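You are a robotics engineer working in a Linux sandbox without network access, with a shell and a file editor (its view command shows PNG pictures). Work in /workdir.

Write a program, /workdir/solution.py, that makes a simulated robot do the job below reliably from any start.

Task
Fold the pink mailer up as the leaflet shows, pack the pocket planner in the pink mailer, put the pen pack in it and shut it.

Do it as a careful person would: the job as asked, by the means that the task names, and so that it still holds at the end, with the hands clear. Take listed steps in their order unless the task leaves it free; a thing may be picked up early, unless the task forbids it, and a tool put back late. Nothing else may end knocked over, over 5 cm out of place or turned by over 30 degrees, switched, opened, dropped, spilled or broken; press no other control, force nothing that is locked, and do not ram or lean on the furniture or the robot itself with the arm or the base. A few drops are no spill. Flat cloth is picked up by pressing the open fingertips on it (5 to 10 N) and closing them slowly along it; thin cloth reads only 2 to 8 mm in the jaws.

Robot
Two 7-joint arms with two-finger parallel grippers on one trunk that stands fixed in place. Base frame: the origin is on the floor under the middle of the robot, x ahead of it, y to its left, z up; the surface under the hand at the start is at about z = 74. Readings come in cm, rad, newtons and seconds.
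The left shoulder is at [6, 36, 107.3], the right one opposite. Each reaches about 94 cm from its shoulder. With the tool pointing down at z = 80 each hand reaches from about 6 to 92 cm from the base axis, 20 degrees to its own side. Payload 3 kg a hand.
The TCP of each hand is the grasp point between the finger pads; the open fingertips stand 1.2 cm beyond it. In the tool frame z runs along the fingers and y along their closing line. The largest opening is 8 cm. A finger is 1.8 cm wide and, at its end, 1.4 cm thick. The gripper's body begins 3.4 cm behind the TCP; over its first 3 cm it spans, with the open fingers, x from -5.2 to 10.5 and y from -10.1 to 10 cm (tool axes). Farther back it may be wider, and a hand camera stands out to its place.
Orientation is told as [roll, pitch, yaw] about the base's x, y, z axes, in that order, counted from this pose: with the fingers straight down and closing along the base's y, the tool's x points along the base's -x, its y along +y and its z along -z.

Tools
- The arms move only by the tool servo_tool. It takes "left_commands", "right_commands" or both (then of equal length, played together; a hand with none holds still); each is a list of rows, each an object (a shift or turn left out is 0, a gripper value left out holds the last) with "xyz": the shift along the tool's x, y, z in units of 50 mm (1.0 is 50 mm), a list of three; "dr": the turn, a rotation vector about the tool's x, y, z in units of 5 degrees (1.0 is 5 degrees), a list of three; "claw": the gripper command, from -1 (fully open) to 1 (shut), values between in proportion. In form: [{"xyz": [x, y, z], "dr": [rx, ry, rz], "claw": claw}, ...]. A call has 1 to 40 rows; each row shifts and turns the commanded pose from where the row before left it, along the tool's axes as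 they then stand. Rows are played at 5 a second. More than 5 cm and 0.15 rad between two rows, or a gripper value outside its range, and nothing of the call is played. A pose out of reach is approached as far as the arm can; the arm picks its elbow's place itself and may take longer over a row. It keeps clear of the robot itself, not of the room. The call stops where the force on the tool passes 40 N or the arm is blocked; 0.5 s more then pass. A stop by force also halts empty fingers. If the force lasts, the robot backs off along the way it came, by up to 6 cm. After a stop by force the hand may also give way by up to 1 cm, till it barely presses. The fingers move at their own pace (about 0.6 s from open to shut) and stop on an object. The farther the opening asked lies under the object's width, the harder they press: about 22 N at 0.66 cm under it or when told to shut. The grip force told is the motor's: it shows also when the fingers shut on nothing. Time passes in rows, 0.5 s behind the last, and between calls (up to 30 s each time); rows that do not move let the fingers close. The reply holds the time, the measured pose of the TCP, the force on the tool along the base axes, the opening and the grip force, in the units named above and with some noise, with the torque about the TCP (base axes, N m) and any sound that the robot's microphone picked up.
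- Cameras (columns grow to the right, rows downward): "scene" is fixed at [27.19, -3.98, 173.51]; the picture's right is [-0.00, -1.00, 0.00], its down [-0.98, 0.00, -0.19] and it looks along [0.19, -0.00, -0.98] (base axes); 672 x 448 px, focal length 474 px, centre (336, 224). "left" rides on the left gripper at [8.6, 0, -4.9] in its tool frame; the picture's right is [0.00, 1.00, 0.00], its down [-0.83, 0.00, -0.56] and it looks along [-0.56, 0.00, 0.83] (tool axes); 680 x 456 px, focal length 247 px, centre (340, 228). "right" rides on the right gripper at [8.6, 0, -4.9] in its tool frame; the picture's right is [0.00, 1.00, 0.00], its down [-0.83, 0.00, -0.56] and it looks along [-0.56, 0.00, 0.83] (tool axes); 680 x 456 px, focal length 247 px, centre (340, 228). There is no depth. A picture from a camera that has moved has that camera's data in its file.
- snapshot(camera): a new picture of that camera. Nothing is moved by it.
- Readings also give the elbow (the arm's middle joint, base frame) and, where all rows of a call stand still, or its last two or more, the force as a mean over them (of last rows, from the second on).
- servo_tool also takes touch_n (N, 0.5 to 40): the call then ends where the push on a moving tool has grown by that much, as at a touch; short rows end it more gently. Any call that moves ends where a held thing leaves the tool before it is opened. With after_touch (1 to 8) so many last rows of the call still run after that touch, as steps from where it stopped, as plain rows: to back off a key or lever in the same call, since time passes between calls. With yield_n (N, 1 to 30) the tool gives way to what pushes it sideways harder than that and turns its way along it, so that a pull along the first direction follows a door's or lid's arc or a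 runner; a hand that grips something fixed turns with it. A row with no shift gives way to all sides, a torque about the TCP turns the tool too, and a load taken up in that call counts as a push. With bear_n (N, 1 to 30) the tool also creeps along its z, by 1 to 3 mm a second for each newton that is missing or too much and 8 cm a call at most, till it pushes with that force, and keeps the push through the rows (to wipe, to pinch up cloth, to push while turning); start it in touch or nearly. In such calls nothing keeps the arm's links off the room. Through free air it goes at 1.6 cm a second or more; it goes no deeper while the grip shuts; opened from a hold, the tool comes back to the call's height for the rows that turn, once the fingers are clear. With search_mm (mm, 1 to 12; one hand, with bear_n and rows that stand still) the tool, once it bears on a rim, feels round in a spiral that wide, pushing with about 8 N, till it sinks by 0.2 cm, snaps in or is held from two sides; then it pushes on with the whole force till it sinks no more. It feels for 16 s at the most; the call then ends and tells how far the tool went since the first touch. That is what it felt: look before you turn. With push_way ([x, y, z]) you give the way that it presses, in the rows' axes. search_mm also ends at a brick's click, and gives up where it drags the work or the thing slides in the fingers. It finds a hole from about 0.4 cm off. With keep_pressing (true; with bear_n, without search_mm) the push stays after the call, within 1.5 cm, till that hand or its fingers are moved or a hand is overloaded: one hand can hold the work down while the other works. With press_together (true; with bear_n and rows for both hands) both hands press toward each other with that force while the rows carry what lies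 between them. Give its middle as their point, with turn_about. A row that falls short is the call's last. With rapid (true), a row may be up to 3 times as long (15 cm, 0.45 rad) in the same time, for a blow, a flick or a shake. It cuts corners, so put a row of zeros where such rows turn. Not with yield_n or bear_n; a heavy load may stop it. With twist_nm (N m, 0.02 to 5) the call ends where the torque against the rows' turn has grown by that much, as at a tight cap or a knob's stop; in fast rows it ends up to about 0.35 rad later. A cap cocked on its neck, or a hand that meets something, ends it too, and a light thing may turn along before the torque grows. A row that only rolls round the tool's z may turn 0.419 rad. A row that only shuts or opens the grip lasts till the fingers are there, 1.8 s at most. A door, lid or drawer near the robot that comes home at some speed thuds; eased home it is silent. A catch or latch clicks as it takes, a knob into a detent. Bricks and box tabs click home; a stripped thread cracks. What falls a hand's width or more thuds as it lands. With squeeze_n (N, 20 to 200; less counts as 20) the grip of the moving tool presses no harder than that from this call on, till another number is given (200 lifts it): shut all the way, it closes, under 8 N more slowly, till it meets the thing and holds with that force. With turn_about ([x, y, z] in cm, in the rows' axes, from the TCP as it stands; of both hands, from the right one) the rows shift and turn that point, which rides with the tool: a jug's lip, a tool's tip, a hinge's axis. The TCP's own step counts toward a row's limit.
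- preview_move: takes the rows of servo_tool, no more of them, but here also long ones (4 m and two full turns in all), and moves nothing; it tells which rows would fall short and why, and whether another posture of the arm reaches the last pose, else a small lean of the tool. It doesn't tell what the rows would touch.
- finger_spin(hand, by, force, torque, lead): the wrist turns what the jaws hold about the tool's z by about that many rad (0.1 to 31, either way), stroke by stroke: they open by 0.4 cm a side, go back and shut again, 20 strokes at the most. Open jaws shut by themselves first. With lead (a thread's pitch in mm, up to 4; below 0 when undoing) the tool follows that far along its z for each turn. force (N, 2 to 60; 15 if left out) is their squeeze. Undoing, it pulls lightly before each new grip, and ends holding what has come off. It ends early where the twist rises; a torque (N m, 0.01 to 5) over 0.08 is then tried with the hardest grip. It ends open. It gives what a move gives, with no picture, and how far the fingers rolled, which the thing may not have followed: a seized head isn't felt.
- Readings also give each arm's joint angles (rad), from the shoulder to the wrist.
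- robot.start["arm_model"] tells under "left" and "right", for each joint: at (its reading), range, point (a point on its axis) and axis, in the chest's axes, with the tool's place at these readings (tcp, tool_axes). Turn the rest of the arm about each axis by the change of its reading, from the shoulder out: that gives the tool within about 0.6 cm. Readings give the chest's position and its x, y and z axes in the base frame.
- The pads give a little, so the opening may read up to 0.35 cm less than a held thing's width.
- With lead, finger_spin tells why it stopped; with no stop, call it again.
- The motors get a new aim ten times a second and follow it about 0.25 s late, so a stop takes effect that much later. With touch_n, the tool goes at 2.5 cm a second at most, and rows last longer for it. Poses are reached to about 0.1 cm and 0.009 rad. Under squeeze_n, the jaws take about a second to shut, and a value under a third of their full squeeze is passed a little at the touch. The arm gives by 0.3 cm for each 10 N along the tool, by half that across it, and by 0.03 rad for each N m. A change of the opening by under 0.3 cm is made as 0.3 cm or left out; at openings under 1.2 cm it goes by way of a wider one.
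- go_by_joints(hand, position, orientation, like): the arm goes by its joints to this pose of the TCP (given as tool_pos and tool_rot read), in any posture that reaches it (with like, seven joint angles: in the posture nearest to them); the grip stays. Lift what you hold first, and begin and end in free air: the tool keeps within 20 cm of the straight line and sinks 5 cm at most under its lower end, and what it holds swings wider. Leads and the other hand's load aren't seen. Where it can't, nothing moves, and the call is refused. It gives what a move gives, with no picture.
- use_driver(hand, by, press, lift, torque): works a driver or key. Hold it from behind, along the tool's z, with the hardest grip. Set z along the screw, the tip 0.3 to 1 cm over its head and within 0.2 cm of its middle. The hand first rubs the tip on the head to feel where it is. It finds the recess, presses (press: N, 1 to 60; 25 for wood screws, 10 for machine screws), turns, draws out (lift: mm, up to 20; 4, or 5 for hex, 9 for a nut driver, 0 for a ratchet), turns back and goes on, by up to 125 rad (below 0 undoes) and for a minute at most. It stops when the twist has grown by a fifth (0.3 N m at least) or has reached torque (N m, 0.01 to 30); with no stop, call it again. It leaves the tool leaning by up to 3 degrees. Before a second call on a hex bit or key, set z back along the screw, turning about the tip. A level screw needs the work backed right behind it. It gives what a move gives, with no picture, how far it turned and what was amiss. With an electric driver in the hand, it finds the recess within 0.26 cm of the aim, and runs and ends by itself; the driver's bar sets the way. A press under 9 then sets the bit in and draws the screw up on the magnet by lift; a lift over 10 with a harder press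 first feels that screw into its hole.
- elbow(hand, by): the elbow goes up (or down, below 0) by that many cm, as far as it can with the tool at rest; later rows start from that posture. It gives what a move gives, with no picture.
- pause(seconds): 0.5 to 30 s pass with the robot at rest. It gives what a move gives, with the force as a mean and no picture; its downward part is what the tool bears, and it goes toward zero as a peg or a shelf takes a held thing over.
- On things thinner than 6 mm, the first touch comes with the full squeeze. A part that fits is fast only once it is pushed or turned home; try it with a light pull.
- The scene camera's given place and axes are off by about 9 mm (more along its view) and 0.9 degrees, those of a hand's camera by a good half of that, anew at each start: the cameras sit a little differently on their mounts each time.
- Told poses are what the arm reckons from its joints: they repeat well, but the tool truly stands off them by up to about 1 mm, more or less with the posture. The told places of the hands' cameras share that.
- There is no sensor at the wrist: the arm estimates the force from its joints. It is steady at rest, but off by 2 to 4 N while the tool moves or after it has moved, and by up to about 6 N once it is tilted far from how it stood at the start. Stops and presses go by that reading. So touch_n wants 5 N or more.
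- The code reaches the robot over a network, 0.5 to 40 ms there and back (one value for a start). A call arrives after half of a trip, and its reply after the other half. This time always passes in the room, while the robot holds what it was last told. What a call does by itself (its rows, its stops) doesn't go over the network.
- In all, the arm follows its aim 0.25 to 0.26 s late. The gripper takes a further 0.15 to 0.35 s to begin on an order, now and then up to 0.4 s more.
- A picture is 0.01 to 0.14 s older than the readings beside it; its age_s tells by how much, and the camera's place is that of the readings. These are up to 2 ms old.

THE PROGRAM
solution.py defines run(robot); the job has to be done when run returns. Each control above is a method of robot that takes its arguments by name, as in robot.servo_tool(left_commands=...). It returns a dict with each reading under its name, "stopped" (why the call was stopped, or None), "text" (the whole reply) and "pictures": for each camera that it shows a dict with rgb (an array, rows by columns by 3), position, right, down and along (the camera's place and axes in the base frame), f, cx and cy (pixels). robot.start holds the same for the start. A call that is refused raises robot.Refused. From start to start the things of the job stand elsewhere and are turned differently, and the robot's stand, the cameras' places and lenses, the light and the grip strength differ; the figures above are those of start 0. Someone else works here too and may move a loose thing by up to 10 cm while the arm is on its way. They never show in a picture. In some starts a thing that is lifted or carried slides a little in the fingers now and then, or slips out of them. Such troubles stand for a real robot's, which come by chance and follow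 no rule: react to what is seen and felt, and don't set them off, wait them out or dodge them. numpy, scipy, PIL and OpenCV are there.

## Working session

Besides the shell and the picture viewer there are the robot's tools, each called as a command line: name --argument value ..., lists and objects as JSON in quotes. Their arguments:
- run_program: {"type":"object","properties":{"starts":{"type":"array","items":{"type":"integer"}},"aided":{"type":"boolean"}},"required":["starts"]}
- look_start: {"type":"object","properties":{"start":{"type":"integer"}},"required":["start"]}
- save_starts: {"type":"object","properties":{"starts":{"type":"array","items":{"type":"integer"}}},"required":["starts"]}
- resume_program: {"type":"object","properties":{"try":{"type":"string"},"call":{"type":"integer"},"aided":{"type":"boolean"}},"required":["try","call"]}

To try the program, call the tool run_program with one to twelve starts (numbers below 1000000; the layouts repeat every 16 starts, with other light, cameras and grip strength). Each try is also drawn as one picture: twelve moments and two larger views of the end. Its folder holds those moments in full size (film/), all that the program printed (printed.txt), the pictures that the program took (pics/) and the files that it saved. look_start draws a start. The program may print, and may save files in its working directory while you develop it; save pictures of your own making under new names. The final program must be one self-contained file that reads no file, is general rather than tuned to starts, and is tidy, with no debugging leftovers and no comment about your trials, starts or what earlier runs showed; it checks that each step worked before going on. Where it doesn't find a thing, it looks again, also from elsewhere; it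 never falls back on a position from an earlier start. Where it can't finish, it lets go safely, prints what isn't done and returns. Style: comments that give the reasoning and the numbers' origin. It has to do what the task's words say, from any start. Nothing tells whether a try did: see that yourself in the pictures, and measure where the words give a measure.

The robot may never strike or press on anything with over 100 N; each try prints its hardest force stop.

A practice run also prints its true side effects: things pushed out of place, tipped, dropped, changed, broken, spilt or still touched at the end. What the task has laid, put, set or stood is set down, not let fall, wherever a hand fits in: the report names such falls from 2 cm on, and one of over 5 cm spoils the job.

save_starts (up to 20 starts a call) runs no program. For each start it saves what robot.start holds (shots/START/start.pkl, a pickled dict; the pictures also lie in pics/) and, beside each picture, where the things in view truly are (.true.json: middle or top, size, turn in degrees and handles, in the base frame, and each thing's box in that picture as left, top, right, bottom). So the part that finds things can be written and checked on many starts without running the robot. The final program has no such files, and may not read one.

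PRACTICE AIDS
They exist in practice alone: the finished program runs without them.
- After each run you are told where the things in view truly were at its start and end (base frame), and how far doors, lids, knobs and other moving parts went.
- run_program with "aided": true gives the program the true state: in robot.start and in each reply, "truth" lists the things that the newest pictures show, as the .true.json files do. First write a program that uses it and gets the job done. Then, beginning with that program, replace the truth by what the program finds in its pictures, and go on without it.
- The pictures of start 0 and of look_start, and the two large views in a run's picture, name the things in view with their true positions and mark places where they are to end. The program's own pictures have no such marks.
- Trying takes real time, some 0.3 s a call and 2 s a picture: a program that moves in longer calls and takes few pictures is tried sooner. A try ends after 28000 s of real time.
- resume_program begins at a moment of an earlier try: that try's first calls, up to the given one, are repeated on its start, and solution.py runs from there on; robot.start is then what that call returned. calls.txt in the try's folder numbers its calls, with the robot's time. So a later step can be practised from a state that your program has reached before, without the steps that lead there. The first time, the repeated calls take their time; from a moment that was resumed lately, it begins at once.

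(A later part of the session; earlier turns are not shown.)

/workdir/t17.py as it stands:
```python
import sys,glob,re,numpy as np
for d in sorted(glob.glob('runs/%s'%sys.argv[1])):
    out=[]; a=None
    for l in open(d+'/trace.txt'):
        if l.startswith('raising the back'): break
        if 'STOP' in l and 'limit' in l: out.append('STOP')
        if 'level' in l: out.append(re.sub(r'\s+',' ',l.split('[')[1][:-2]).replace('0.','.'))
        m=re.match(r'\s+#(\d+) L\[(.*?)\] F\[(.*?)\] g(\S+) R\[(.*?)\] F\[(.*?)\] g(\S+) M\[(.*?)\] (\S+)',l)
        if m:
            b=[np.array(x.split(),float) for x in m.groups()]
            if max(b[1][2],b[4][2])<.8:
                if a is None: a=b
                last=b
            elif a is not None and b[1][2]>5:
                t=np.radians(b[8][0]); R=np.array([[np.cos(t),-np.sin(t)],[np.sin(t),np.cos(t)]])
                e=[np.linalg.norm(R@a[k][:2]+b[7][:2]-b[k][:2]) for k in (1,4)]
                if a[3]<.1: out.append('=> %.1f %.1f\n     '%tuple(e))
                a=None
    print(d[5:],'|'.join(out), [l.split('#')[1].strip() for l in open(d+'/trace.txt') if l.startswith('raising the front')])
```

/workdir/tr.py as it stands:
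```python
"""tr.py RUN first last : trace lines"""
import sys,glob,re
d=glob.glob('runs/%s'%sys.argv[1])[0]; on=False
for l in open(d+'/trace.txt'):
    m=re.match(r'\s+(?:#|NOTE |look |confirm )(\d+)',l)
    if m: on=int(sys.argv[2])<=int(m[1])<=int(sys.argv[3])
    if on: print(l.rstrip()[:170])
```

run_program --starts '[125,127,129,130,132,133,134,135]' --aided true

```text
start 125: the program ran to its end; ended at 957 s after 538 calls; force stops 2, the hardest at 44 N; side effects: none; picture: runs/113_start125/film.png
truly, at the start (base frame, cm): pink mailer middle [60.6, 17.1, 74.1], turned -110.0 degrees; pocket planner middle [56.0, -29.7, 75.2], turned -71.0 degrees; pink mailer inside top [61.0, 17.0, 74.3], turned -110.0 degrees; pen pack middle [65.3, -26.7, 75.2], turned -76.0 degrees; pink mailer front wall middle [52.8, 19.9, 74.1], turned to 0.0 degrees (shut 90.0, open 0.0); pink mailer right front ear middle [49.3, 9.6, 74.1], turned to -0.0 degrees (shut 90.0, open 0.0); pink mailer right outer wall middle [56.7, 6.0, 74.1], turned to -0.0 degrees (shut 90.0, open 0.0); pink mailer right wall top middle [55.6, 2.9, 74.1], turned to 0.0 degrees (shut 90.0, open 0.0); pink mailer left front ear middle [56.5, 30.1, 74.1], turned to -0.0 degrees (shut 90.0, open 0.0); pink mailer back wall middle [68.5, 14.3, 74.1], turned to -0.0 degrees (shut 90.0, open 0.0); pink mailer left outer wall middle [64.6, 28.2, 74.1], turned to -0.0 degrees (shut 90.0, open 0.0); pink mailer right inner wall middle [54.5, -0.2, 74.1], turned to 0.0 degrees (shut 90.0, open 0.0); pink mailer right back ear middle [64.8, 4.1, 74.1], turned to 0.0 degrees (shut 90.0, open 0.0); order tray middle [60.5, -28.2, 74.5], turned -73.0 degrees; pink mailer left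 wall top middle [65.7, 31.3, 74.1], turned to 0.0 degrees (shut 90.0, open 0.0); pink mailer left back ear middle [72.0, 24.6, 74.1], turned to 0.0 degrees (shut 90.0, open 0.0)
truly, at the end (base frame, cm): order tray middle [60.5, -28.2, 74.5], turned -73.0 degrees; pink mailer left wall top middle [55.7, -3.8, 80.1], turned to 88.3 degrees (shut 90.0, open 0.0); pink mailer left outer wall middle [55.7, -4.1, 77.1], turned to 89.5 degrees (shut 90.0, open 0.0); pink mailer left inner wall middle [55.7, -3.4, 77.2], turned to 91.0 degrees (shut 90.0, open 0.0); pink mailer left lid wing middle [55.7, -2.7, 77.8], turned to 96.4 degrees (shut 90.0, open 0.0); pink mailer right wall top middle [55.5, 13.3, 80.0], turned to 94.8 degrees (shut 90.0, open 0.0); pink mailer right outer wall middle [55.5, 13.6, 77.1], turned to 89.6 degrees (shut 90.0, open 0.0); pink mailer lid middle [55.6, 4.7, 79.9], turned to 90.4 degrees (shut 90.0, open 0.0); pink mailer right inner wall middle [55.5, 12.9, 77.1], turned to 85.2 degrees (shut 90.0, open 0.0); pink mailer right lid wing middle [55.5, 12.2, 77.8], turned to 95.3 degrees (shut 90.0, open 0.0); pink mailer back wall middle [50.3, 4.7, 77.1], turned to 91.1 degrees (shut 90.0, open 0.0)
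truly, parts that move: pink mailer front wall turns from 90 (shut) to 0 (open) degrees: 0 at the start, -19.2 to 144.8 on the way, 89.3 at the end; pink mailer right front ear turns from 90 (shut) to 0 (open) degrees: -0 at the start, -18.2 to 156.6 on the way, 89.5 at the end; pink mailer right outer wall turns from 90 (shut) to 0 (open) degrees: -0 at the start, -1.1 to 90.3 on the way, 89.6 at the end; pink mailer right wall top turns from 90 (shut) to 0 (open) degrees: 0 at the start, 0 to 95.2 on the way, 94.8 at the end; pink mailer left front ear turns from 90 (shut) to 0 (open) degrees: -0 at the start, -18.2 to 158.5 on the way, 89.5 at the end; pink mailer back wall turns from 90 (shut) to 0 (open) degrees: -0 at the start, -0 to 146 on the way, 91.1 at the end; pink mailer left outer wall turns from 90 (shut) to 0 (open) degrees: -0 at the start, -0.3 to 90.4 on the way, 89.5 at the end; pink mailer right inner wall turns from 90 (shut) to 0 (open) degrees: 0 at the start, 0 to 100.7 on the way, 85.2 at the end
Trouble while raising the lid: stopped in row 9 (right hand): the force on the tool changed by as much as was 
The mailer is folded, packed and shut.

start 127: the program ran to its end; ended at 907 s after 516 calls; force stops 3, the hardest at 46 N; side effects: none; picture: runs/113_start127/film.png
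truly, at the start (base frame, cm): pink mailer middle [57.6, -7.0, 74.1], turned 64.0 degrees; pocket planner middle [59.1, -39.6, 75.2], turned -66.0 degrees; pink mailer inside top [57.3, -6.8, 74.3], turned 64.0 degrees; pen pack middle [68.1, -35.9, 75.2], turned -71.0 degrees; pink mailer right outer wall middle [62.8, 3.7, 74.1], turned to -0.0 degrees (shut 90.0, open 0.0); pink mailer right wall top middle [64.2, 6.6, 74.1], turned to 0.0 degrees (shut 90.0, open 0.0); pink mailer right back ear middle [55.0, 6.4, 74.1], turned to 0.0 degrees (shut 90.0, open 0.0); pink mailer right front ear middle [69.8, -0.7, 74.1], turned to -0.0 degrees (shut 90.0, open 0.0); pink mailer left inner wall middle [49.7, -23.4, 74.1], turned to 0.0 degrees (shut 90.0, open 0.0); pink mailer back wall middle [50.1, -3.3, 74.1], turned to -0.0 degrees (shut 90.0, open 0.0); pink mailer right inner wall middle [65.6, 9.5, 74.1], turned to 0.0 degrees (shut 90.0, open 0.0); order tray middle [63.5, -37.8, 74.5], turned -68.0 degrees; pink mailer front wall middle [65.1, -10.6, 74.1], turned to 0.0 degrees (shut 90.0, open 0.0); pink mailer left wall top middle [51.1, -20.5, 74.1], turned to 0.0 degrees (shut 90.0, open 0.0); pink mailer right lid wing middle [47.0, 9.1, 74.1], turned to 0.0 degrees (shut 90.0, open 0.0); pink mailer lid middle [42.7, 0.2, 74.1], turned to -0.0 degrees (shut 90.0, open 0.0)
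truly, at the end (base frame, cm): order tray middle [63.5, -37.8, 74.5], turned -68.0 degrees; pink mailer left wall top middle [55.0, -2.8, 80.1], turned to 87.1 degrees (shut 90.0, open 0.0); pink mailer left outer wall middle [55.0, -3.2, 77.1], turned to 89.5 degrees (shut 90.0, open 0.0); pink mailer left lid wing middle [54.9, -1.9, 77.8], turned to 93.3 degrees (shut 90.0, open 0.0); pink mailer left inner wall middle [55.0, -2.5, 77.2], turned to 92.2 degrees (shut 90.0, open 0.0); pink mailer right wall top middle [54.4, 14.2, 80.1], turned to 88.9 degrees (shut 90.0, open 0.0); pink mailer right outer wall middle [54.4, 14.5, 77.1], turned to 89.5 degrees (shut 90.0, open 0.0); pink mailer right inner wall middle [54.4, 13.8, 77.2], turned to 90.4 degrees (shut 90.0, open 0.0); pink mailer right lid wing middle [54.4, 13.2, 77.8], turned to 94.8 degrees (shut 90.0, open 0.0); pink mailer lid middle [54.7, 5.7, 79.9], turned to 90.2 degrees (shut 90.0, open 0.0)
truly, parts that move: pink mailer right outer wall turns from 90 (shut) to 0 (open) degrees: -0 at the start, -1.1 to 90.4 on the way, 89.5 at the end; pink mailer right wall top turns from 90 (shut) to 0 (open) degrees: 0 at the start, 0 to 94.5 on the way, 88.9 at the end; pink mailer right back ear turns from 90 (shut) to 0 (open) degrees: 0 at the start, -25.7 to 155 on the way, 89.5 at the end; pink mailer right front ear turns from 90 (shut) to 0 (open) degrees: -0 at the start, -16 to 159.9 on the way, 89.5 at the end; pink mailer left inner wall turns from 90 (shut) to 0 (open) degrees: 0 at the start, 0 to 108.5 on the way, 92.2 at the end; pink mailer back wall turns from 90 (shut) to 0 (open) degrees: -0 at the start, -0.5 to 147.2 on the way, 91.1 at the end; pink mailer right inner wall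 turns from 90 (shut) to 0 (open) degrees: 0 at the start, -0.1 to 109.1 on the way, 90.4 at the end; pink mailer front wall turns from 90 (shut) to 0 (open) degrees: 0 at the start, -19.5 to 143.8 on the way, 89.3 at the end
Trouble while raising the front wall: stopped in row 25 (right hand): the force on the tool passed its limit a
The mailer is folded, packed and shut.

start 129: the program ran to its end; ended at 914 s after 502 calls; force stops 1, the hardest at 40 N; side effects: none; picture: runs/113_start129/film.png
truly, at the start (base frame, cm): pink mailer middle [54.0, 7.7, 74.1], turned 6.0 degrees; pocket planner middle [54.4, -24.8, 75.2], turned -108.0 degrees; pink mailer inside top [54.0, 8.1, 74.3], turned 6.0 degrees; pen pack middle [63.6, -28.1, 75.2], turned -113.0 degrees; pink mailer right lid wing middle [62.0, 25.3, 74.1], turned to 0.0 degrees (shut 90.0, open 0.0); pink mailer right back ear middle [63.9, 17.1, 74.1], turned to 0.0 degrees (shut 90.0, open 0.0); pink mailer lid middle [52.2, 24.2, 74.1], turned to -0.0 degrees (shut 90.0, open 0.0); pink mailer back wall middle [53.1, 16.1, 74.1], turned to -0.0 degrees (shut 90.0, open 0.0); pink mailer tuck flap middle [51.3, 32.0, 74.1], turned to -0.0 degrees (shut 90.0, open 0.0); order tray middle [58.9, -26.4, 74.5], turned -110.0 degrees; pink mailer right outer wall middle [65.8, 9.1, 74.1], turned to -0.0 degrees (shut 90.0, open 0.0); pink mailer right wall top middle [69.0, 9.4, 74.1], turned to 0.0 degrees (shut 90.0, open 0.0); pink mailer left lid wing middle [42.4, 23.2, 74.1], turned to 0.0 degrees (shut 90.0, open 0.0); pink mailer right inner wall middle [72.2, 9.8, 74.1], turned to 0.0 degrees (shut 90.0, open 0.0); pink mailer left back ear middle [42.3, 14.7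, 74.1], turned to 0.0 degrees (shut 90.0, open 0.0); pink mailer left front ear middle [44.1, -1.6, 74.1], turned to -0.0 degrees (shut 90.0, open 0.0)
truly, at the end (base frame, cm): order tray middle [58.9, -26.4, 74.5], turned -110.0 degrees; pink mailer left wall top middle [54.4, -3.5, 80.1], turned to 87.9 degrees (shut 90.0, open 0.0); pink mailer left outer wall middle [54.4, -3.8, 77.1], turned to 89.5 degrees (shut 90.0, open 0.0); pink mailer left lid wing middle [54.3, -2.5, 77.7], turned to 93.9 degrees (shut 90.0, open 0.0); pink mailer left inner wall middle [54.4, -3.1, 77.2], turned to 91.4 degrees (shut 90.0, open 0.0); pink mailer right wall top middle [54.2, 13.6, 80.1], turned to 89.6 degrees (shut 90.0, open 0.0); pink mailer right outer wall middle [54.2, 13.9, 77.1], turned to 89.5 degrees (shut 90.0, open 0.0); pink mailer right lid wing middle [54.1, 12.7, 77.7], turned to 91.0 degrees (shut 90.0, open 0.0); pink mailer right inner wall middle [54.2, 13.2, 77.2], turned to 89.7 degrees (shut 90.0, open 0.0); pink mailer lid middle [54.2, 5.1, 79.9], turned to 90.6 degrees (shut 90.0, open 0.0)
truly, parts that move: pink mailer right lid wing turns from 90 (shut) to 0 (open) degrees: 0 at the start, 0 to 158.4 on the way, 91 at the end; pink mailer right back ear turns from 90 (shut) to 0 (open) degrees: 0 at the start, -21.5 to 155.9 on the way, 89.5 at the end; pink mailer lid turns from 90 (shut) to 0 (open) degrees: -0 at the start, -88.3 to 90.6 on the way, 90.6 at the end; pink mailer back wall turns from 90 (shut) to 0 (open) degrees: -0 at the start, -0 to 145.7 on the way, 91.1 at the end; pink mailer tuck flap turns from 90 (shut) to 0 (open) degrees: -0 at the start, -0 to 117.5 on the way, 89 at the end; pink mailer right outer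 wall turns from 90 (shut) to 0 (open) degrees: -0 at the start, -1.4 to 90.4 on the way, 89.5 at the end; pink mailer right wall top turns from 90 (shut) to 0 (open) degrees: 0 at the start, 0 to 92.5 on the way, 89.6 at the end; pink mailer left lid wing turns from 90 (shut) to 0 (open) degrees: 0 at the start, -0.6 to 161.6 on the way, 93.9 at the end
Trouble while packing the pen pack: the pen pack does not lie in the box.
The mailer is folded, packed and shut.

start 130: the program ran to its end; ended at 853 s after 485 calls; force stops 2, the hardest at 40 N; side effects: none; picture: runs/113_start130/film.png
truly, at the start (base frame, cm): pink mailer middle [44.0, 10.1, 74.1], turned -131.0 degrees; pocket planner middle [46.1, -23.1, 75.2], turned -120.0 degrees; pink mailer inside top [44.3, 9.8, 74.3], turned -131.0 degrees; pen pack middle [54.4, -28.3, 75.2], turned -125.0 degrees; pink mailer left back ear middle [57.3, 12.8, 74.1], turned to 0.0 degrees (shut 90.0, open 0.0); pink mailer left lid wing middle [62.9, 6.5, 74.1], turned to 0.0 degrees (shut 90.0, open 0.0); pink mailer left wall top middle [54.0, 21.4, 74.1], turned to 0.0 degrees (shut 90.0, open 0.0); pink mailer left inner wall middle [56.1, 23.8, 74.1], turned to 0.0 degrees (shut 90.0, open 0.0); order tray middle [50.2, -25.6, 74.5], turned -122.0 degrees; pink mailer left outer wall middle [51.8, 18.9, 74.1], turned to -0.0 degrees (shut 90.0, open 0.0); pink mailer back wall middle [50.3, 4.5, 74.1], turned to -0.0 degrees (shut 90.0, open 0.0); pink mailer lid middle [56.4, -0.9, 74.1], turned to -0.0 degrees (shut 90.0, open 0.0); pink mailer left front ear middle [45.0, 23.6, 74.1], turned to -0.0 degrees (shut 90.0, open 0.0); pink mailer tuck flap middle [62.2, -6.1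, 74.1], turned to -0.0 degrees (shut 90.0, open 0.0); pink mailer right lid wing middle [49.9, -8.3, 74.1], turned to 0.0 degrees (shut 90.0, open 0.0); pink mailer front wall middle [37.7, 15.6, 74.1], turned to 0.0 degrees (shut 90.0, open 0.0)
truly, at the end (base frame, cm): pink mailer middle [54.2, 5.4, 74.1], turned 91.0 degrees; order tray middle [50.2, -25.6, 74.5], turned -122.0 degrees; pink mailer left wall top middle [54.3, -3.2, 80.1], turned to 88.1 degrees (shut 90.0, open 0.0); pink mailer left outer wall middle [54.3, -3.5, 77.1], turned to 89.5 degrees (shut 90.0, open 0.0); pink mailer left lid wing middle [54.2, -2.2, 77.7], turned to 93.6 degrees (shut 90.0, open 0.0); pink mailer left inner wall middle [54.3, -2.8, 77.2], turned to 91.2 degrees (shut 90.0, open 0.0); pink mailer right wall top middle [54.2, 13.9, 80.1], turned to 88.5 degrees (shut 90.0, open 0.0); pink mailer right outer wall middle [54.2, 14.2, 77.1], turned to 89.5 degrees (shut 90.0, open 0.0); pink mailer right inner wall middle [54.2, 13.5, 77.2], turned to 90.8 degrees (shut 90.0, open 0.0); pink mailer right lid wing middle [54.1, 12.9, 77.7], turned to 93.2 degrees (shut 90.0, open 0.0); pink mailer lid middle [54.2, 5.4, 79.9], turned to 90.8 degrees (shut 90.0, open 0.0)
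truly, parts that move: pink mailer left back ear turns from 90 (shut) to 0 (open) degrees: 0 at the start, -21.4 to 159.6 on the way, 89.5 at the end; pink mailer left lid wing turns from 90 (shut) to 0 (open) degrees: 0 at the start, -0.6 to 159.4 on the way, 93.6 at the end; pink mailer left wall top turns from 90 (shut) to 0 (open) degrees: 0 at the start, -0.4 to 99.4 on the way, 88.1 at the end; pink mailer left inner wall turns from 90 (shut) to 0 (open) degrees: 0 at the start, 0 to 108.8 on the way, 91.2 at the end; pink mailer left outer wall turns from 90 (shut) to 0 (open) degrees: -0 at the start, -0.5 to 90.4 on the way, 89.5 at the end; pink mailer back wall turns from 90 (shut) to 0 (open) degrees: -0 at the start, -0 to 145.7 on the way, 91.1 at the end; pink mailer lid turns from 90 (shut) to 0 (open) degrees: -0 at the start, -87.7 to 90.8 on the way, 90.8 at the end; pink mailer left front ear turns from 90 (shut) to 0 (open) degrees: -0 at the start, -19.3 to 157.7 on the way, 89.5 at the end
Trouble while packing the pen pack: the pen pack has moved.
The mailer is folded, packed and shut.

start 132: the program ran to its end; ended at 893 s after 505 calls; force stops 0; side effects: none; picture: runs/113_start132/film.png
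truly, at the start (base frame, cm): pink mailer middle [53.8, 14.5, 74.1], turned -131.0 degrees; pocket planner middle [44.9, -30.7, 75.2], turned -99.0 degrees; pink mailer inside top [54.1, 14.2, 74.3], turned -131.0 degrees; pen pack middle [54.6, -32.5, 75.2], turned -104.0 degrees; pink mailer left wall top middle [63.8, 25.8, 74.1], turned to 0.0 degrees (shut 90.0, open 0.0); pink mailer left outer wall middle [61.6, 23.3, 74.1], turned to -0.0 degrees (shut 90.0, open 0.0); pink mailer left inner wall middle [65.9, 28.2, 74.1], turned to 0.0 degrees (shut 90.0, open 0.0); pink mailer left back ear middle [67.1, 17.2, 74.1], turned to 0.0 degrees (shut 90.0, open 0.0); order tray middle [49.6, -31.6, 74.5], turned -101.0 degrees; pink mailer left front ear middle [54.8, 28.1, 74.1], turned to -0.0 degrees (shut 90.0, open 0.0); pink mailer left lid wing middle [72.8, 10.9, 74.1], turned to 0.0 degrees (shut 90.0, open 0.0); pink mailer back wall middle [60.1, 8.9, 74.1], turned to -0.0 degrees (shut 90.0, open 0.0); pink mailer front wall middle [47.6, 20.0, 74.1], turned to 0.0 degrees (shut 90.0, open 0.0); pink mailer lid middle [66.2, 3.5, 74.1], turned to -0.0 degrees (shut 90.0, open 0.0); pink mailer right back ear middle [52.8, 0.9, 74.1], turned to 0.0 degrees (shut 90.0, open 0.0); pink mailer tuck flap middle [72.1, -1.6, 74.1], turned to -0.0 degrees (shut 90.0, open 0.0)
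truly, at the end (base frame, cm): order tray middle [49.6, -31.6, 74.5], turned -101.0 degrees; pink mailer left wall top middle [57.5, -2.1, 80.1], turned to 88.8 degrees (shut 90.0, open 0.0); pink mailer left outer wall middle [57.5, -2.4, 77.1], turned to 89.5 degrees (shut 90.0, open 0.0); pink mailer right wall top middle [55.7, 14.9, 80.0], turned to 94.9 degrees (shut 90.0, open 0.0); pink mailer left inner wall middle [57.5, -1.7, 77.2], turned to 90.5 degrees (shut 90.0, open 0.0); pink mailer left lid wing middle [57.3, -1.0, 77.8], turned to 95.6 degrees (shut 90.0, open 0.0); pink mailer right outer wall middle [55.7, 15.2, 77.1], turned to 89.6 degrees (shut 90.0, open 0.0); pink mailer right inner wall middle [55.8, 14.5, 77.1], turned to 84.4 degrees (shut 90.0, open 0.0); pink mailer right lid wing middle [55.8, 13.9, 77.8], turned to 95.5 degrees (shut 90.0, open 0.0)
truly, parts that move: pink mailer left wall top turns from 90 (shut) to 0 (open) degrees: 0 at the start, -0.4 to 98.6 on the way, 88.8 at the end; pink mailer left outer wall turns from 90 (shut) to 0 (open) degrees: -0 at the start, -0.5 to 90.4 on the way, 89.5 at the end; pink mailer left inner wall turns from 90 (shut) to 0 (open) degrees: 0 at the start, 0 to 98.7 on the way, 90.5 at the end; pink mailer left back ear turns from 90 (shut) to 0 (open) degrees: 0 at the start, -23.1 to 158.9 on the way, 89.5 at the end; pink mailer left front ear turns from 90 (shut) to 0 (open) degrees: -0 at the start, -18.9 to 159.3 on the way, 89.5 at the end; pink mailer left lid wing turns from 90 (shut) to 0 (open) degrees: 0 at the start, -0.5 to 161.3 on the way, 95.6 at the end; pink mailer back wall turns from 90 (shut) to 0 (open) degrees: -0 at the start, -0 to 146.3 on the way, 91.1 at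 the end; pink mailer front wall turns from 90 (shut) to 0 (open) degrees: 0 at the start, -19.3 to 145 on the way, 89.3 at the end
Trouble while raising the lid: stopped in row 9 (right hand): the force on the tool changed by as much as was 
The mailer is folded, packed and shut.

start 133: the program ran to its end; ended at 872 s after 493 calls; force stops 4, the hardest at 44 N; side effects: none; picture: runs/113_start133/film.png
truly, at the start (base frame, cm): pink mailer middle [49.0, 5.9, 74.1], turned 23.0 degrees; pocket planner middle [49.8, -25.6, 75.2], turned -81.0 degrees; pink mailer inside top [48.9, 6.3, 74.3], turned 23.0 degrees; pen pack middle [59.5, -24.3, 75.2], turned -86.0 degrees; pink mailer right back ear middle [55.8, 17.7, 74.1], turned to 0.0 degrees (shut 90.0, open 0.0); pink mailer right inner wall middle [65.9, 13.1, 74.1], turned to 0.0 degrees (shut 90.0, open 0.0); pink mailer right wall top middle [62.9, 11.9, 74.1], turned to 0.0 degrees (shut 90.0, open 0.0); pink mailer right outer wall middle [59.9, 10.6, 74.1], turned to -0.0 degrees (shut 90.0, open 0.0); order tray middle [54.6, -25.0, 74.5], turned -83.0 degrees; pink mailer right lid wing middle [51.5, 25.0, 74.1], turned to 0.0 degrees (shut 90.0, open 0.0); pink mailer back wall middle [45.7, 13.6, 74.1], turned to -0.0 degrees (shut 90.0, open 0.0); pink mailer right front ear middle [62.3, 2.7, 74.1], turned to -0.0 degrees (shut 90.0, open 0.0); pink mailer lid middle [42.5, 21.1, 74.1], turned to -0.0 degrees (shut 90.0, open 0.0); pink mailer tuck flap middle [39.4, 28.3, 74.1], turned to -0.0 degrees (shut 90.0, open 0.0); pink mailer front wall middle [52.3, -1.7, 74.1], turned to 0.0 degrees (shut 90.0, open 0.0); pink mailer left front ear middle [42.3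, -5.9, 74.1], turned to -0.0 degrees (shut 90.0, open 0.0)
truly, at the end (base frame, cm): order tray middle [54.6, -25.0, 74.5], turned -83.0 degrees; pink mailer left wall top middle [54.7, -3.4, 80.1], turned to 88.5 degrees (shut 90.0, open 0.0); pink mailer left outer wall middle [54.7, -3.8, 77.1], turned to 89.5 degrees (shut 90.0, open 0.0); pink mailer left lid wing middle [54.6, -2.5, 77.7], turned to 93.1 degrees (shut 90.0, open 0.0); pink mailer left inner wall middle [54.7, -3.1, 77.2], turned to 90.8 degrees (shut 90.0, open 0.0); pink mailer right wall top middle [54.4, 13.6, 80.0], turned to 94.8 degrees (shut 90.0, open 0.0); pink mailer right outer wall middle [54.4, 13.9, 77.1], turned to 89.6 degrees (shut 90.0, open 0.0); pink mailer right inner wall middle [54.4, 13.2, 77.1], turned to 84.9 degrees (shut 90.0, open 0.0); pink mailer right lid wing middle [54.3, 12.6, 77.7], turned to 93.5 degrees (shut 90.0, open 0.0); pink mailer lid middle [54.5, 5.1, 79.8], turned to 91.2 degrees (shut 90.0, open 0.0)
truly, parts that move: pink mailer right back ear turns from 90 (shut) to 0 (open) degrees: 0 at the start, -22.3 to 156.3 on the way, 89.5 at the end; pink mailer right inner wall turns from 90 (shut) to 0 (open) degrees: 0 at the start, 0 to 110.7 on the way, 84.9 at the end; pink mailer right wall top turns from 90 (shut) to 0 (open) degrees: 0 at the start, 0 to 96.5 on the way, 94.8 at the end; pink mailer right outer wall turns from 90 (shut) to 0 (open) degrees: -0 at the start, -1.3 to 90.4 on the way, 89.6 at the end; pink mailer right lid wing turns from 90 (shut) to 0 (open) degrees: 0 at the start, -0.1 to 159.1 on the way, 93.5 at the end; pink mailer back wall turns from 90 (shut) to 0 (open) degrees: -0 at the start, -0 to 146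 on the way, 91.1 at the end; pink mailer right front ear turns from 90 (shut) to 0 (open) degrees: -0 at the start, -19.7 to 157.7 on the way, 89.5 at the end; pink mailer lid turns from 90 (shut) to 0 (open) degrees: -0 at the start, -88.5 to 91.2 on the way, 91.2 at the end
  OVERRIDE 200 True 0.82 [-0.89  0.03  0.56]
The mailer is folded, packed and shut.

start 134: the program ran to its end; ended at 854 s after 478 calls; force stops 3, the hardest at 42 N; side effects: pocket planner was let fall 2 cm into its place; picture: runs/113_start134/film.png
truly, at the start (base frame, cm): pink mailer middle [53.4, 13.2, 74.1], turned -13.0 degrees; pocket planner middle [44.6, -28.0, 75.2], turned -99.0 degrees; pink mailer inside top [53.5, 13.6, 74.3], turned -13.0 degrees; pen pack middle [54.2, -29.8, 75.2], turned -104.0 degrees; pink mailer right back ear middle [65.8, 18.8, 74.1], turned to 0.0 degrees (shut 90.0, open 0.0); pink mailer right outer wall middle [64.9, 10.6, 74.1], turned to -0.0 degrees (shut 90.0, open 0.0); pink mailer back wall middle [55.3, 21.4, 74.1], turned to -0.0 degrees (shut 90.0, open 0.0); pink mailer right wall top middle [68.1, 9.8, 74.1], turned to 0.0 degrees (shut 90.0, open 0.0); pink mailer right inner wall middle [71.2, 9.1, 74.1], turned to 0.0 degrees (shut 90.0, open 0.0); pink mailer right front ear middle [62.1, 2.8, 74.1], turned to -0.0 degrees (shut 90.0, open 0.0); pink mailer right lid wing middle [66.7, 27.2, 74.1], turned to 0.0 degrees (shut 90.0, open 0.0); pink mailer front wall middle [51.5, 5.1, 74.1], turned to 0.0 degrees (shut 90.0, open 0.0); pink mailer lid middle [57.1, 29.4, 74.1], turned to -0.0 degrees (shut 90.0, open 0.0); pink mailer left back ear middle [44.7, 23.7, 74.1], turned to 0.0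 degrees (shut 90.0, open 0.0); order tray middle [49.3, -28.9, 74.5], turned -101.0 degrees; pink mailer left outer wall middle [41.9, 15.9, 74.1], turned to -0.0 degrees (shut 90.0, open 0.0)
truly, at the end (base frame, cm): order tray middle [49.3, -28.9, 74.5], turned -101.0 degrees; pink mailer left wall top middle [54.2, -4.0, 80.1], turned to 87.5 degrees (shut 90.0, open 0.0); pink mailer left outer wall middle [54.2, -4.3, 77.1], turned to 89.5 degrees (shut 90.0, open 0.0); pink mailer left lid wing middle [54.2, -3.0, 77.8], turned to 94.7 degrees (shut 90.0, open 0.0); pink mailer left inner wall middle [54.2, -3.6, 77.2], turned to 91.8 degrees (shut 90.0, open 0.0); pink mailer right wall top middle [54.8, 13.1, 80.0], turned to 90.5 degrees (shut 90.0, open 0.0); pink mailer lid middle [54.4, 4.5, 79.9], turned to 90.7 degrees (shut 90.0, open 0.0); pink mailer right outer wall middle [54.8, 13.4, 77.1], turned to 89.5 degrees (shut 90.0, open 0.0); pink mailer right lid wing middle [54.7, 12.3, 77.8], turned to 88.9 degrees (shut 90.0, open 0.0); pink mailer right inner wall middle [54.8, 12.7, 77.1], turned to 88.8 degrees (shut 90.0, open 0.0); pink mailer back wall middle [49.1, 4.7, 77.1], turned to 90.8 degrees (shut 90.0, open 0.0)
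truly, parts that move: pink mailer right back ear turns from 90 (shut) to 0 (open) degrees: 0 at the start, -22.2 to 154.6 on the way, 89.5 at the end; pink mailer right outer wall turns from 90 (shut) to 0 (open) degrees: -0 at the start, -1.3 to 90.4 on the way, 89.5 at the end; pink mailer back wall turns from 90 (shut) to 0 (open) degrees: -0 at the start, -0 to 145.9 on the way, 90.8 at the end; pink mailer right wall top turns from 90 (shut) to 0 (open) degrees: 0 at the start, 0 to 92.2 on the way, 90.5 at the end; pink mailer right inner wall turns from 90 (shut) to 0 (open) degrees: 0 at the start, 0 to 99 on the way, 88.8 at the end; pink mailer right front ear turns from 90 (shut) to 0 (open) degrees: -0 at the start, -18.3 to 159.7 on the way, 89.5 at the end; pink mailer right lid wing turns from 90 (shut) to 0 (open) degrees: 0 at the start, -0.5 to 159.1 on the way, 88.9 at the end; pink mailer front wall turns from 90 (shut) to 0 (open) degrees: 0 at the start, -20 to 144.8 on the way, 89.6 at the end
The mailer is folded, packed and shut.

start 135: the program ran to its end; ended at 832 s after 468 calls; force stops 2, the hardest at 44 N; side effects: none; picture: runs/113_start135/film.png
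truly, at the start (base frame, cm): pink mailer middle [56.9, 20.5, 74.1], turned 123.0 degrees; pocket planner middle [55.8, -19.8, 75.2], turned -97.0 degrees; pink mailer inside top [56.5, 20.2, 74.3], turned 123.0 degrees; pen pack middle [65.5, -21.3, 75.2], turned -102.0 degrees; order tray middle [60.6, -20.5, 74.5], turned -99.0 degrees; pink mailer right back ear middle [44.1, 25.0, 74.1], turned to 0.0 degrees (shut 90.0, open 0.0); pink mailer right outer wall middle [50.4, 30.3, 74.1], turned to -0.0 degrees (shut 90.0, open 0.0); pink mailer right wall top middle [48.6, 33.1, 74.1], turned to 0.0 degrees (shut 90.0, open 0.0); pink mailer right inner wall middle [46.8, 35.8, 74.1], turned to 0.0 degrees (shut 90.0, open 0.0); pink mailer right lid wing middle [37.6, 19.6, 74.1], turned to 0.0 degrees (shut 90.0, open 0.0); pink mailer back wall middle [49.9, 15.9, 74.1], turned to -0.0 degrees (shut 90.0, open 0.0); pink mailer right front ear middle [57.8, 34.0, 74.1], turned to -0.0 degrees (shut 90.0, open 0.0); pink mailer lid middle [43.0, 11.4, 74.1], turned to -0.0 degrees (shut 90.0, open 0.0); pink mailer front wall middle [63.8, 25.0, 74.1], turned to 0.0 degrees (shut 90.0, open 0.0); pink mailer tuck flap middle [36.5, 7.1, 74.1], turned to -0.0 degrees (shut 90.0, open 0.0); pink mailer left inner wall middle [66.9, 5.1, 74.1], turned to 0.0 degrees (shut 90.0, open 0.0)
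truly, at the end (base frame, cm): order tray middle [60.6, -20.5, 74.5], turned -99.0 degrees; pink mailer left wall top middle [54.8, -3.2, 80.1], turned to 88.2 degrees (shut 90.0, open 0.0); pink mailer left outer wall middle [54.8, -3.5, 77.1], turned to 89.5 degrees (shut 90.0, open 0.0); pink mailer left lid wing middle [54.7, -2.2, 77.7], turned to 93.7 degrees (shut 90.0, open 0.0); pink mailer left inner wall middle [54.8, -2.8, 77.2], turned to 91.1 degrees (shut 90.0, open 0.0); pink mailer right wall top middle [54.4, 13.9, 80.0], turned to 94.8 degrees (shut 90.0, open 0.0); pink mailer right outer wall middle [54.4, 14.2, 77.1], turned to 89.6 degrees (shut 90.0, open 0.0); pink mailer right inner wall middle [54.4, 13.5, 77.1], turned to 85.0 degrees (shut 90.0, open 0.0); pink mailer right lid wing middle [54.4, 12.9, 77.7], turned to 93.8 degrees (shut 90.0, open 0.0); pink mailer lid middle [54.5, 5.4, 79.9], turned to 90.6 degrees (shut 90.0, open 0.0)
truly, parts that move: pink mailer right back ear turns from 90 (shut) to 0 (open) degrees: 0 at the start, -22.8 to 155.5 on the way, 89.5 at the end; pink mailer right outer wall turns from 90 (shut) to 0 (open) degrees: -0 at the start, -1.1 to 90.4 on the way, 89.6 at the end; pink mailer right wall top turns from 90 (shut) to 0 (open) degrees: 0 at the start, 0 to 96.5 on the way, 94.8 at the end; pink mailer right inner wall turns from 90 (shut) to 0 (open) degrees: 0 at the start, 0 to 108.3 on the way, 85 at the end; pink mailer right lid wing turns from 90 (shut) to 0 (open) degrees: 0 at the start, -0.1 to 159.9 on the way, 93.8 at the end; pink mailer back wall turns from 90 (shut) to 0 (open) degrees: -0 at the start, -0 to 146.2 on the way, 91 at the end; pink mailer right front ear turns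 from 90 (shut) to 0 (open) degrees: -0 at the start, -15.8 to 159.8 on the way, 89.5 at the end; pink mailer lid turns from 90 (shut) to 0 (open) degrees: -0 at the start, -88.3 to 90.6 on the way, 90.6 at the end
The mailer is folded, packed and shut.
```

```bash
cd /workdir; python t17.py '113_*' | tr -d '\n' | sed 's/113_/\n/g; s/  */ /g'
```

```text
start125 .05 .12|=> 3.2 24.3 | .05 -.02|=> 1.1 3.3 ['32-106']
start127 -.01 -.11|=> 1.2 1.9 | .01 -.18|STOP|=> 0.2 1.1 | .01 -.11|=> 1.0 2.4 ['32-71', '78-132']
start129 .02 .02|=> 1.8 1.3 |.01 .02|=> 0.8 2.7 ['31-106']
start130 -.01 .01|=> 2.1 1.6 ['32-84']
start132 .01 -.01|=> 1.9 1.4 ['32-84']
start133 . -.02|=> 0.9 1.9 | .01 -.03|=> 1.1 2.7 ['31-106']
start134 -.02 -.02|=> 1.4 1.7 |-.01 -.02|=> 1.5 1.4 ['31-105']
start135 -.01 .02|=> 1.4 2.2 ['31-83']
```

```bash
cd /workdir; for s in 125 132; do grep -B3 -A1 "STOP.*changed by" runs/113_start$s/trace.txt | tail -4 | cut -c1-160; done; echo; awk '/^packing the pocket/{on=1} on' runs/113_start129/trace.txt | grep -E "item|droop|MOVED|Trouble|^packing|planner" | cut -c1-150; echo; awk '/^packing the pocket/{on=1} on' runs/113_start130/trace.txt | grep -E "item|droop|MOVED|Trouble|^packing" | cut -c1-150; echo;  awk '/^folding the tuck/{on=1} on{print} /^packing the pocket/{exit}' runs/113_start134/trace.txt | tail -14 | sed 's/L\[[^R]*R/R/' | cut -c1-170; python tr.py 113_start133 196 202
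```

```text
   #431 L[8.0 -0.0 6.9] F[-3 -2 27] g6.19 R[-3.0 16.1 20.8] F[-0 -1 1] g0.00 M[0.1 -0.3 0.3] -0 t1 
   #432 L[7.9 -0.0 6.9] F[-4 -1 27] g6.19 R[-3.0 6.5 14.4] F[-0 1 -0] g0.00 M[0.1 -0.3 0.2] -0 t0 W+=117 L=-2
  NOTE 433 STOP stopped in row 9 (right hand): the force on the tool changed by as much as was asked; the 
   #433 L[8.1 -0.1 7.0] F[2 1 9] g6.22 R[-3.0 -0.3 11.3] F[0 -1 1] g0.00 M[0.2 -0.6 0.1] 2 t0 W+=97 L=48
   #412 L[7.8 0.0 6.9] F[-2 1 25] g6.21 R[-3.0 16.1 20.8] F[1 -1 0] g0.00 M[0.0 -0.1 0.2] -0 t0 
   #413 L[7.8 0.0 6.9] F[-2 0 25] g6.18 R[-3.0 6.4 14.7] F[-1 1 8] g0.00 M[0.1 -0.1 0.1] -0 t0 B=91 L=-1 W+=116
  NOTE 414 STOP stopped in row 9 (right hand): the force on the tool changed by as much as was asked; the 
   #414 L[8.0 0.0 7.0] F[4 2 5] g6.21 R[-2.9 -0.2 11.4] F[1 1 1] g0.00 M[0.1 -0.5 0.1] 2 t0 L=48 W+=96

packing the pocket planner #378-405 
   pocket planner [-0.36  0.53  1.1 ] 1 t0 pen pack [-33.39  -8.92   1.2 ] -24 t0
  item 411 pen pack None
  item 414 pen pack [ 0.2 -0.1 -0. ] 0
  item 417 pen pack [ 0.1  0.  -0. ] 0
  item 419 pen pack [ 0.1 -0.  -0. ] 0
  droop 426 1
  item 434 pen pack [-0.2 19.4  0. ] -0
packing the pen pack #406-434 
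   pocket planner [-0.36  0.51  1.1 ] 1 t0 pen pack [0.34 0.9  2.8 ] 1 t0
Trouble while packing the pen pack: the pen pack does not lie in the box.
  item 440 pen pack [0.1 0.1 0. ] -0
packing the pen pack #435-440 
   pocket planner [-0.46  0.54  1.1 ] 1 t0 pen pack [0.24 0.92 2.8 ] 1 t0

packing the pocket planner #349-377 
  item 383 pen pack None
  item 386 pen pack [ 0.1  0.1 -0. ] -0
  item 389 pen pack [ 0.   0.2 -0. ] -0
  item 391 pen pack None
packing the pen pack #378-391 
Trouble while packing the pen pack: the pen pack has moved.
  item 400 pen pack None
  item 403 pen pack [ 0.   0.1 -0. ] -0
  item 406 pen pack [ 0.   0.2 -0. ] -0
  item 408 pen pack [ 0.   0.2 -0. ] -0
  droop 415 0
  item 423 pen pack [-0.   0.2  0. ] -0
packing the pen pack #395-423 

   #378 R[-36.6 9.4 6.2] F[0 1 -0] g7.99 M[-0.0 -0.1 0.1] -0 t0  I [-32.9   9.    1.2] -7 t0 hand [-2.   0.1  7.1]
  item 379 pocket planner [ 0.   0.2 -0. ] -0
   #380 R[-36.4 9.5 3.8] F[-0 0 1] g7.99 M[-0.0 -0.1 0.1] -0 t0  I [-32.9   9.    1.2] -7 t0 hand [-2.6 -0.   4.8]
   #381 R[-36.4 9.5 1.3] F[-1 0 1] g7.99 M[-0.0 -0.1 0.1] -0 t0  I [-32.9   9.    1.2] -7 t0 hand [-3.4 -0.   2.4]
   #382 R[-36.4 9.5 1.2] F[-0 0 0] g5.53 M[-0.0 -0.1 0.1] -0 t0  I [-32.8   9.    1.3] -7 t0 hand [-3.5  0.   2.2]
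   #383 R[-22.6 -4.6 12.3] F[-0 1 -1] g5.53 M[-0.0 -0.1 0.1] -0 t0  I [-19.1  -4.6  11.2] -0 t19 hand [-3.5 -0.   2.3]
  droop 386 0
   #387 R[-3.6 0.4 9.2] F[-1 -0 -1] g5.53 M[0.0 -0.0 0.1] -0 t0  I [-0.1  0.5  8.1] -0 t19 hand [-3.4  0.1  2.3]
   #388 R[-3.6 0.4 4.2] F[-2 0 -0] g5.53 M[0.0 -0.0 0.1] -0 t0  I [-0.1  0.5  3.2] -0 t19 hand [-3.5  0.   2.3]
   #389 R[-3.6 0.4 4.2] F[-2 0 0] g6.33 M[0.0 -0.0 0.1] -0 t0  I [-0.4  0.6  1.1] -0 t0 hand [-3.2 -0.2  4.3]
   #390 R[-5.6 0.4 18.2] F[-0 -0 0] g6.33 M[0.0 -0.0 0.1] -0 t0  I [-0.4  0.6  1.1] -0 t0 hand [-5.2 -1.9 18.2]
   #393 R[-2.0 -0.6 23.5] F[-1 -1 0] g7.99 M[0.0 -0.0 0.1] -0 t0  I [-0.4  0.6  1.1] -0 t0 hand [-3.4  0.7 23.4]
  item 394 pocket planner [0. 0. 0.] -0
packing the pocket planner #367-394 
   #196 L[5.0 -5.4 3.3] F[1 -1 0] g0.27 R[-18.4 -6.0 14.8] F[1 -1 -2] g2.49 M[-0.0 0.0 0.2] -0 t0
   #197 L[5.0 -5.4 3.3] F[-0 -1 -0] g0.27 R[-18.5 -6.0 14.8] F[0 0 -1] g2.49 M[-0.0 0.0 0.2] -0 t0
   #199 L[5.0 -5.4 3.4] F[-1 -0 -0] g0.27 R[-18.1 -4.6 27.5] F[-1 2 -1] g7.95 M[-0.0 0.0 0.2] -0 t0
  look 200 True [-0.89  0.03  0.56]
  OVERRIDE 200 True 0.82 [-0.89  0.03  0.56]
```

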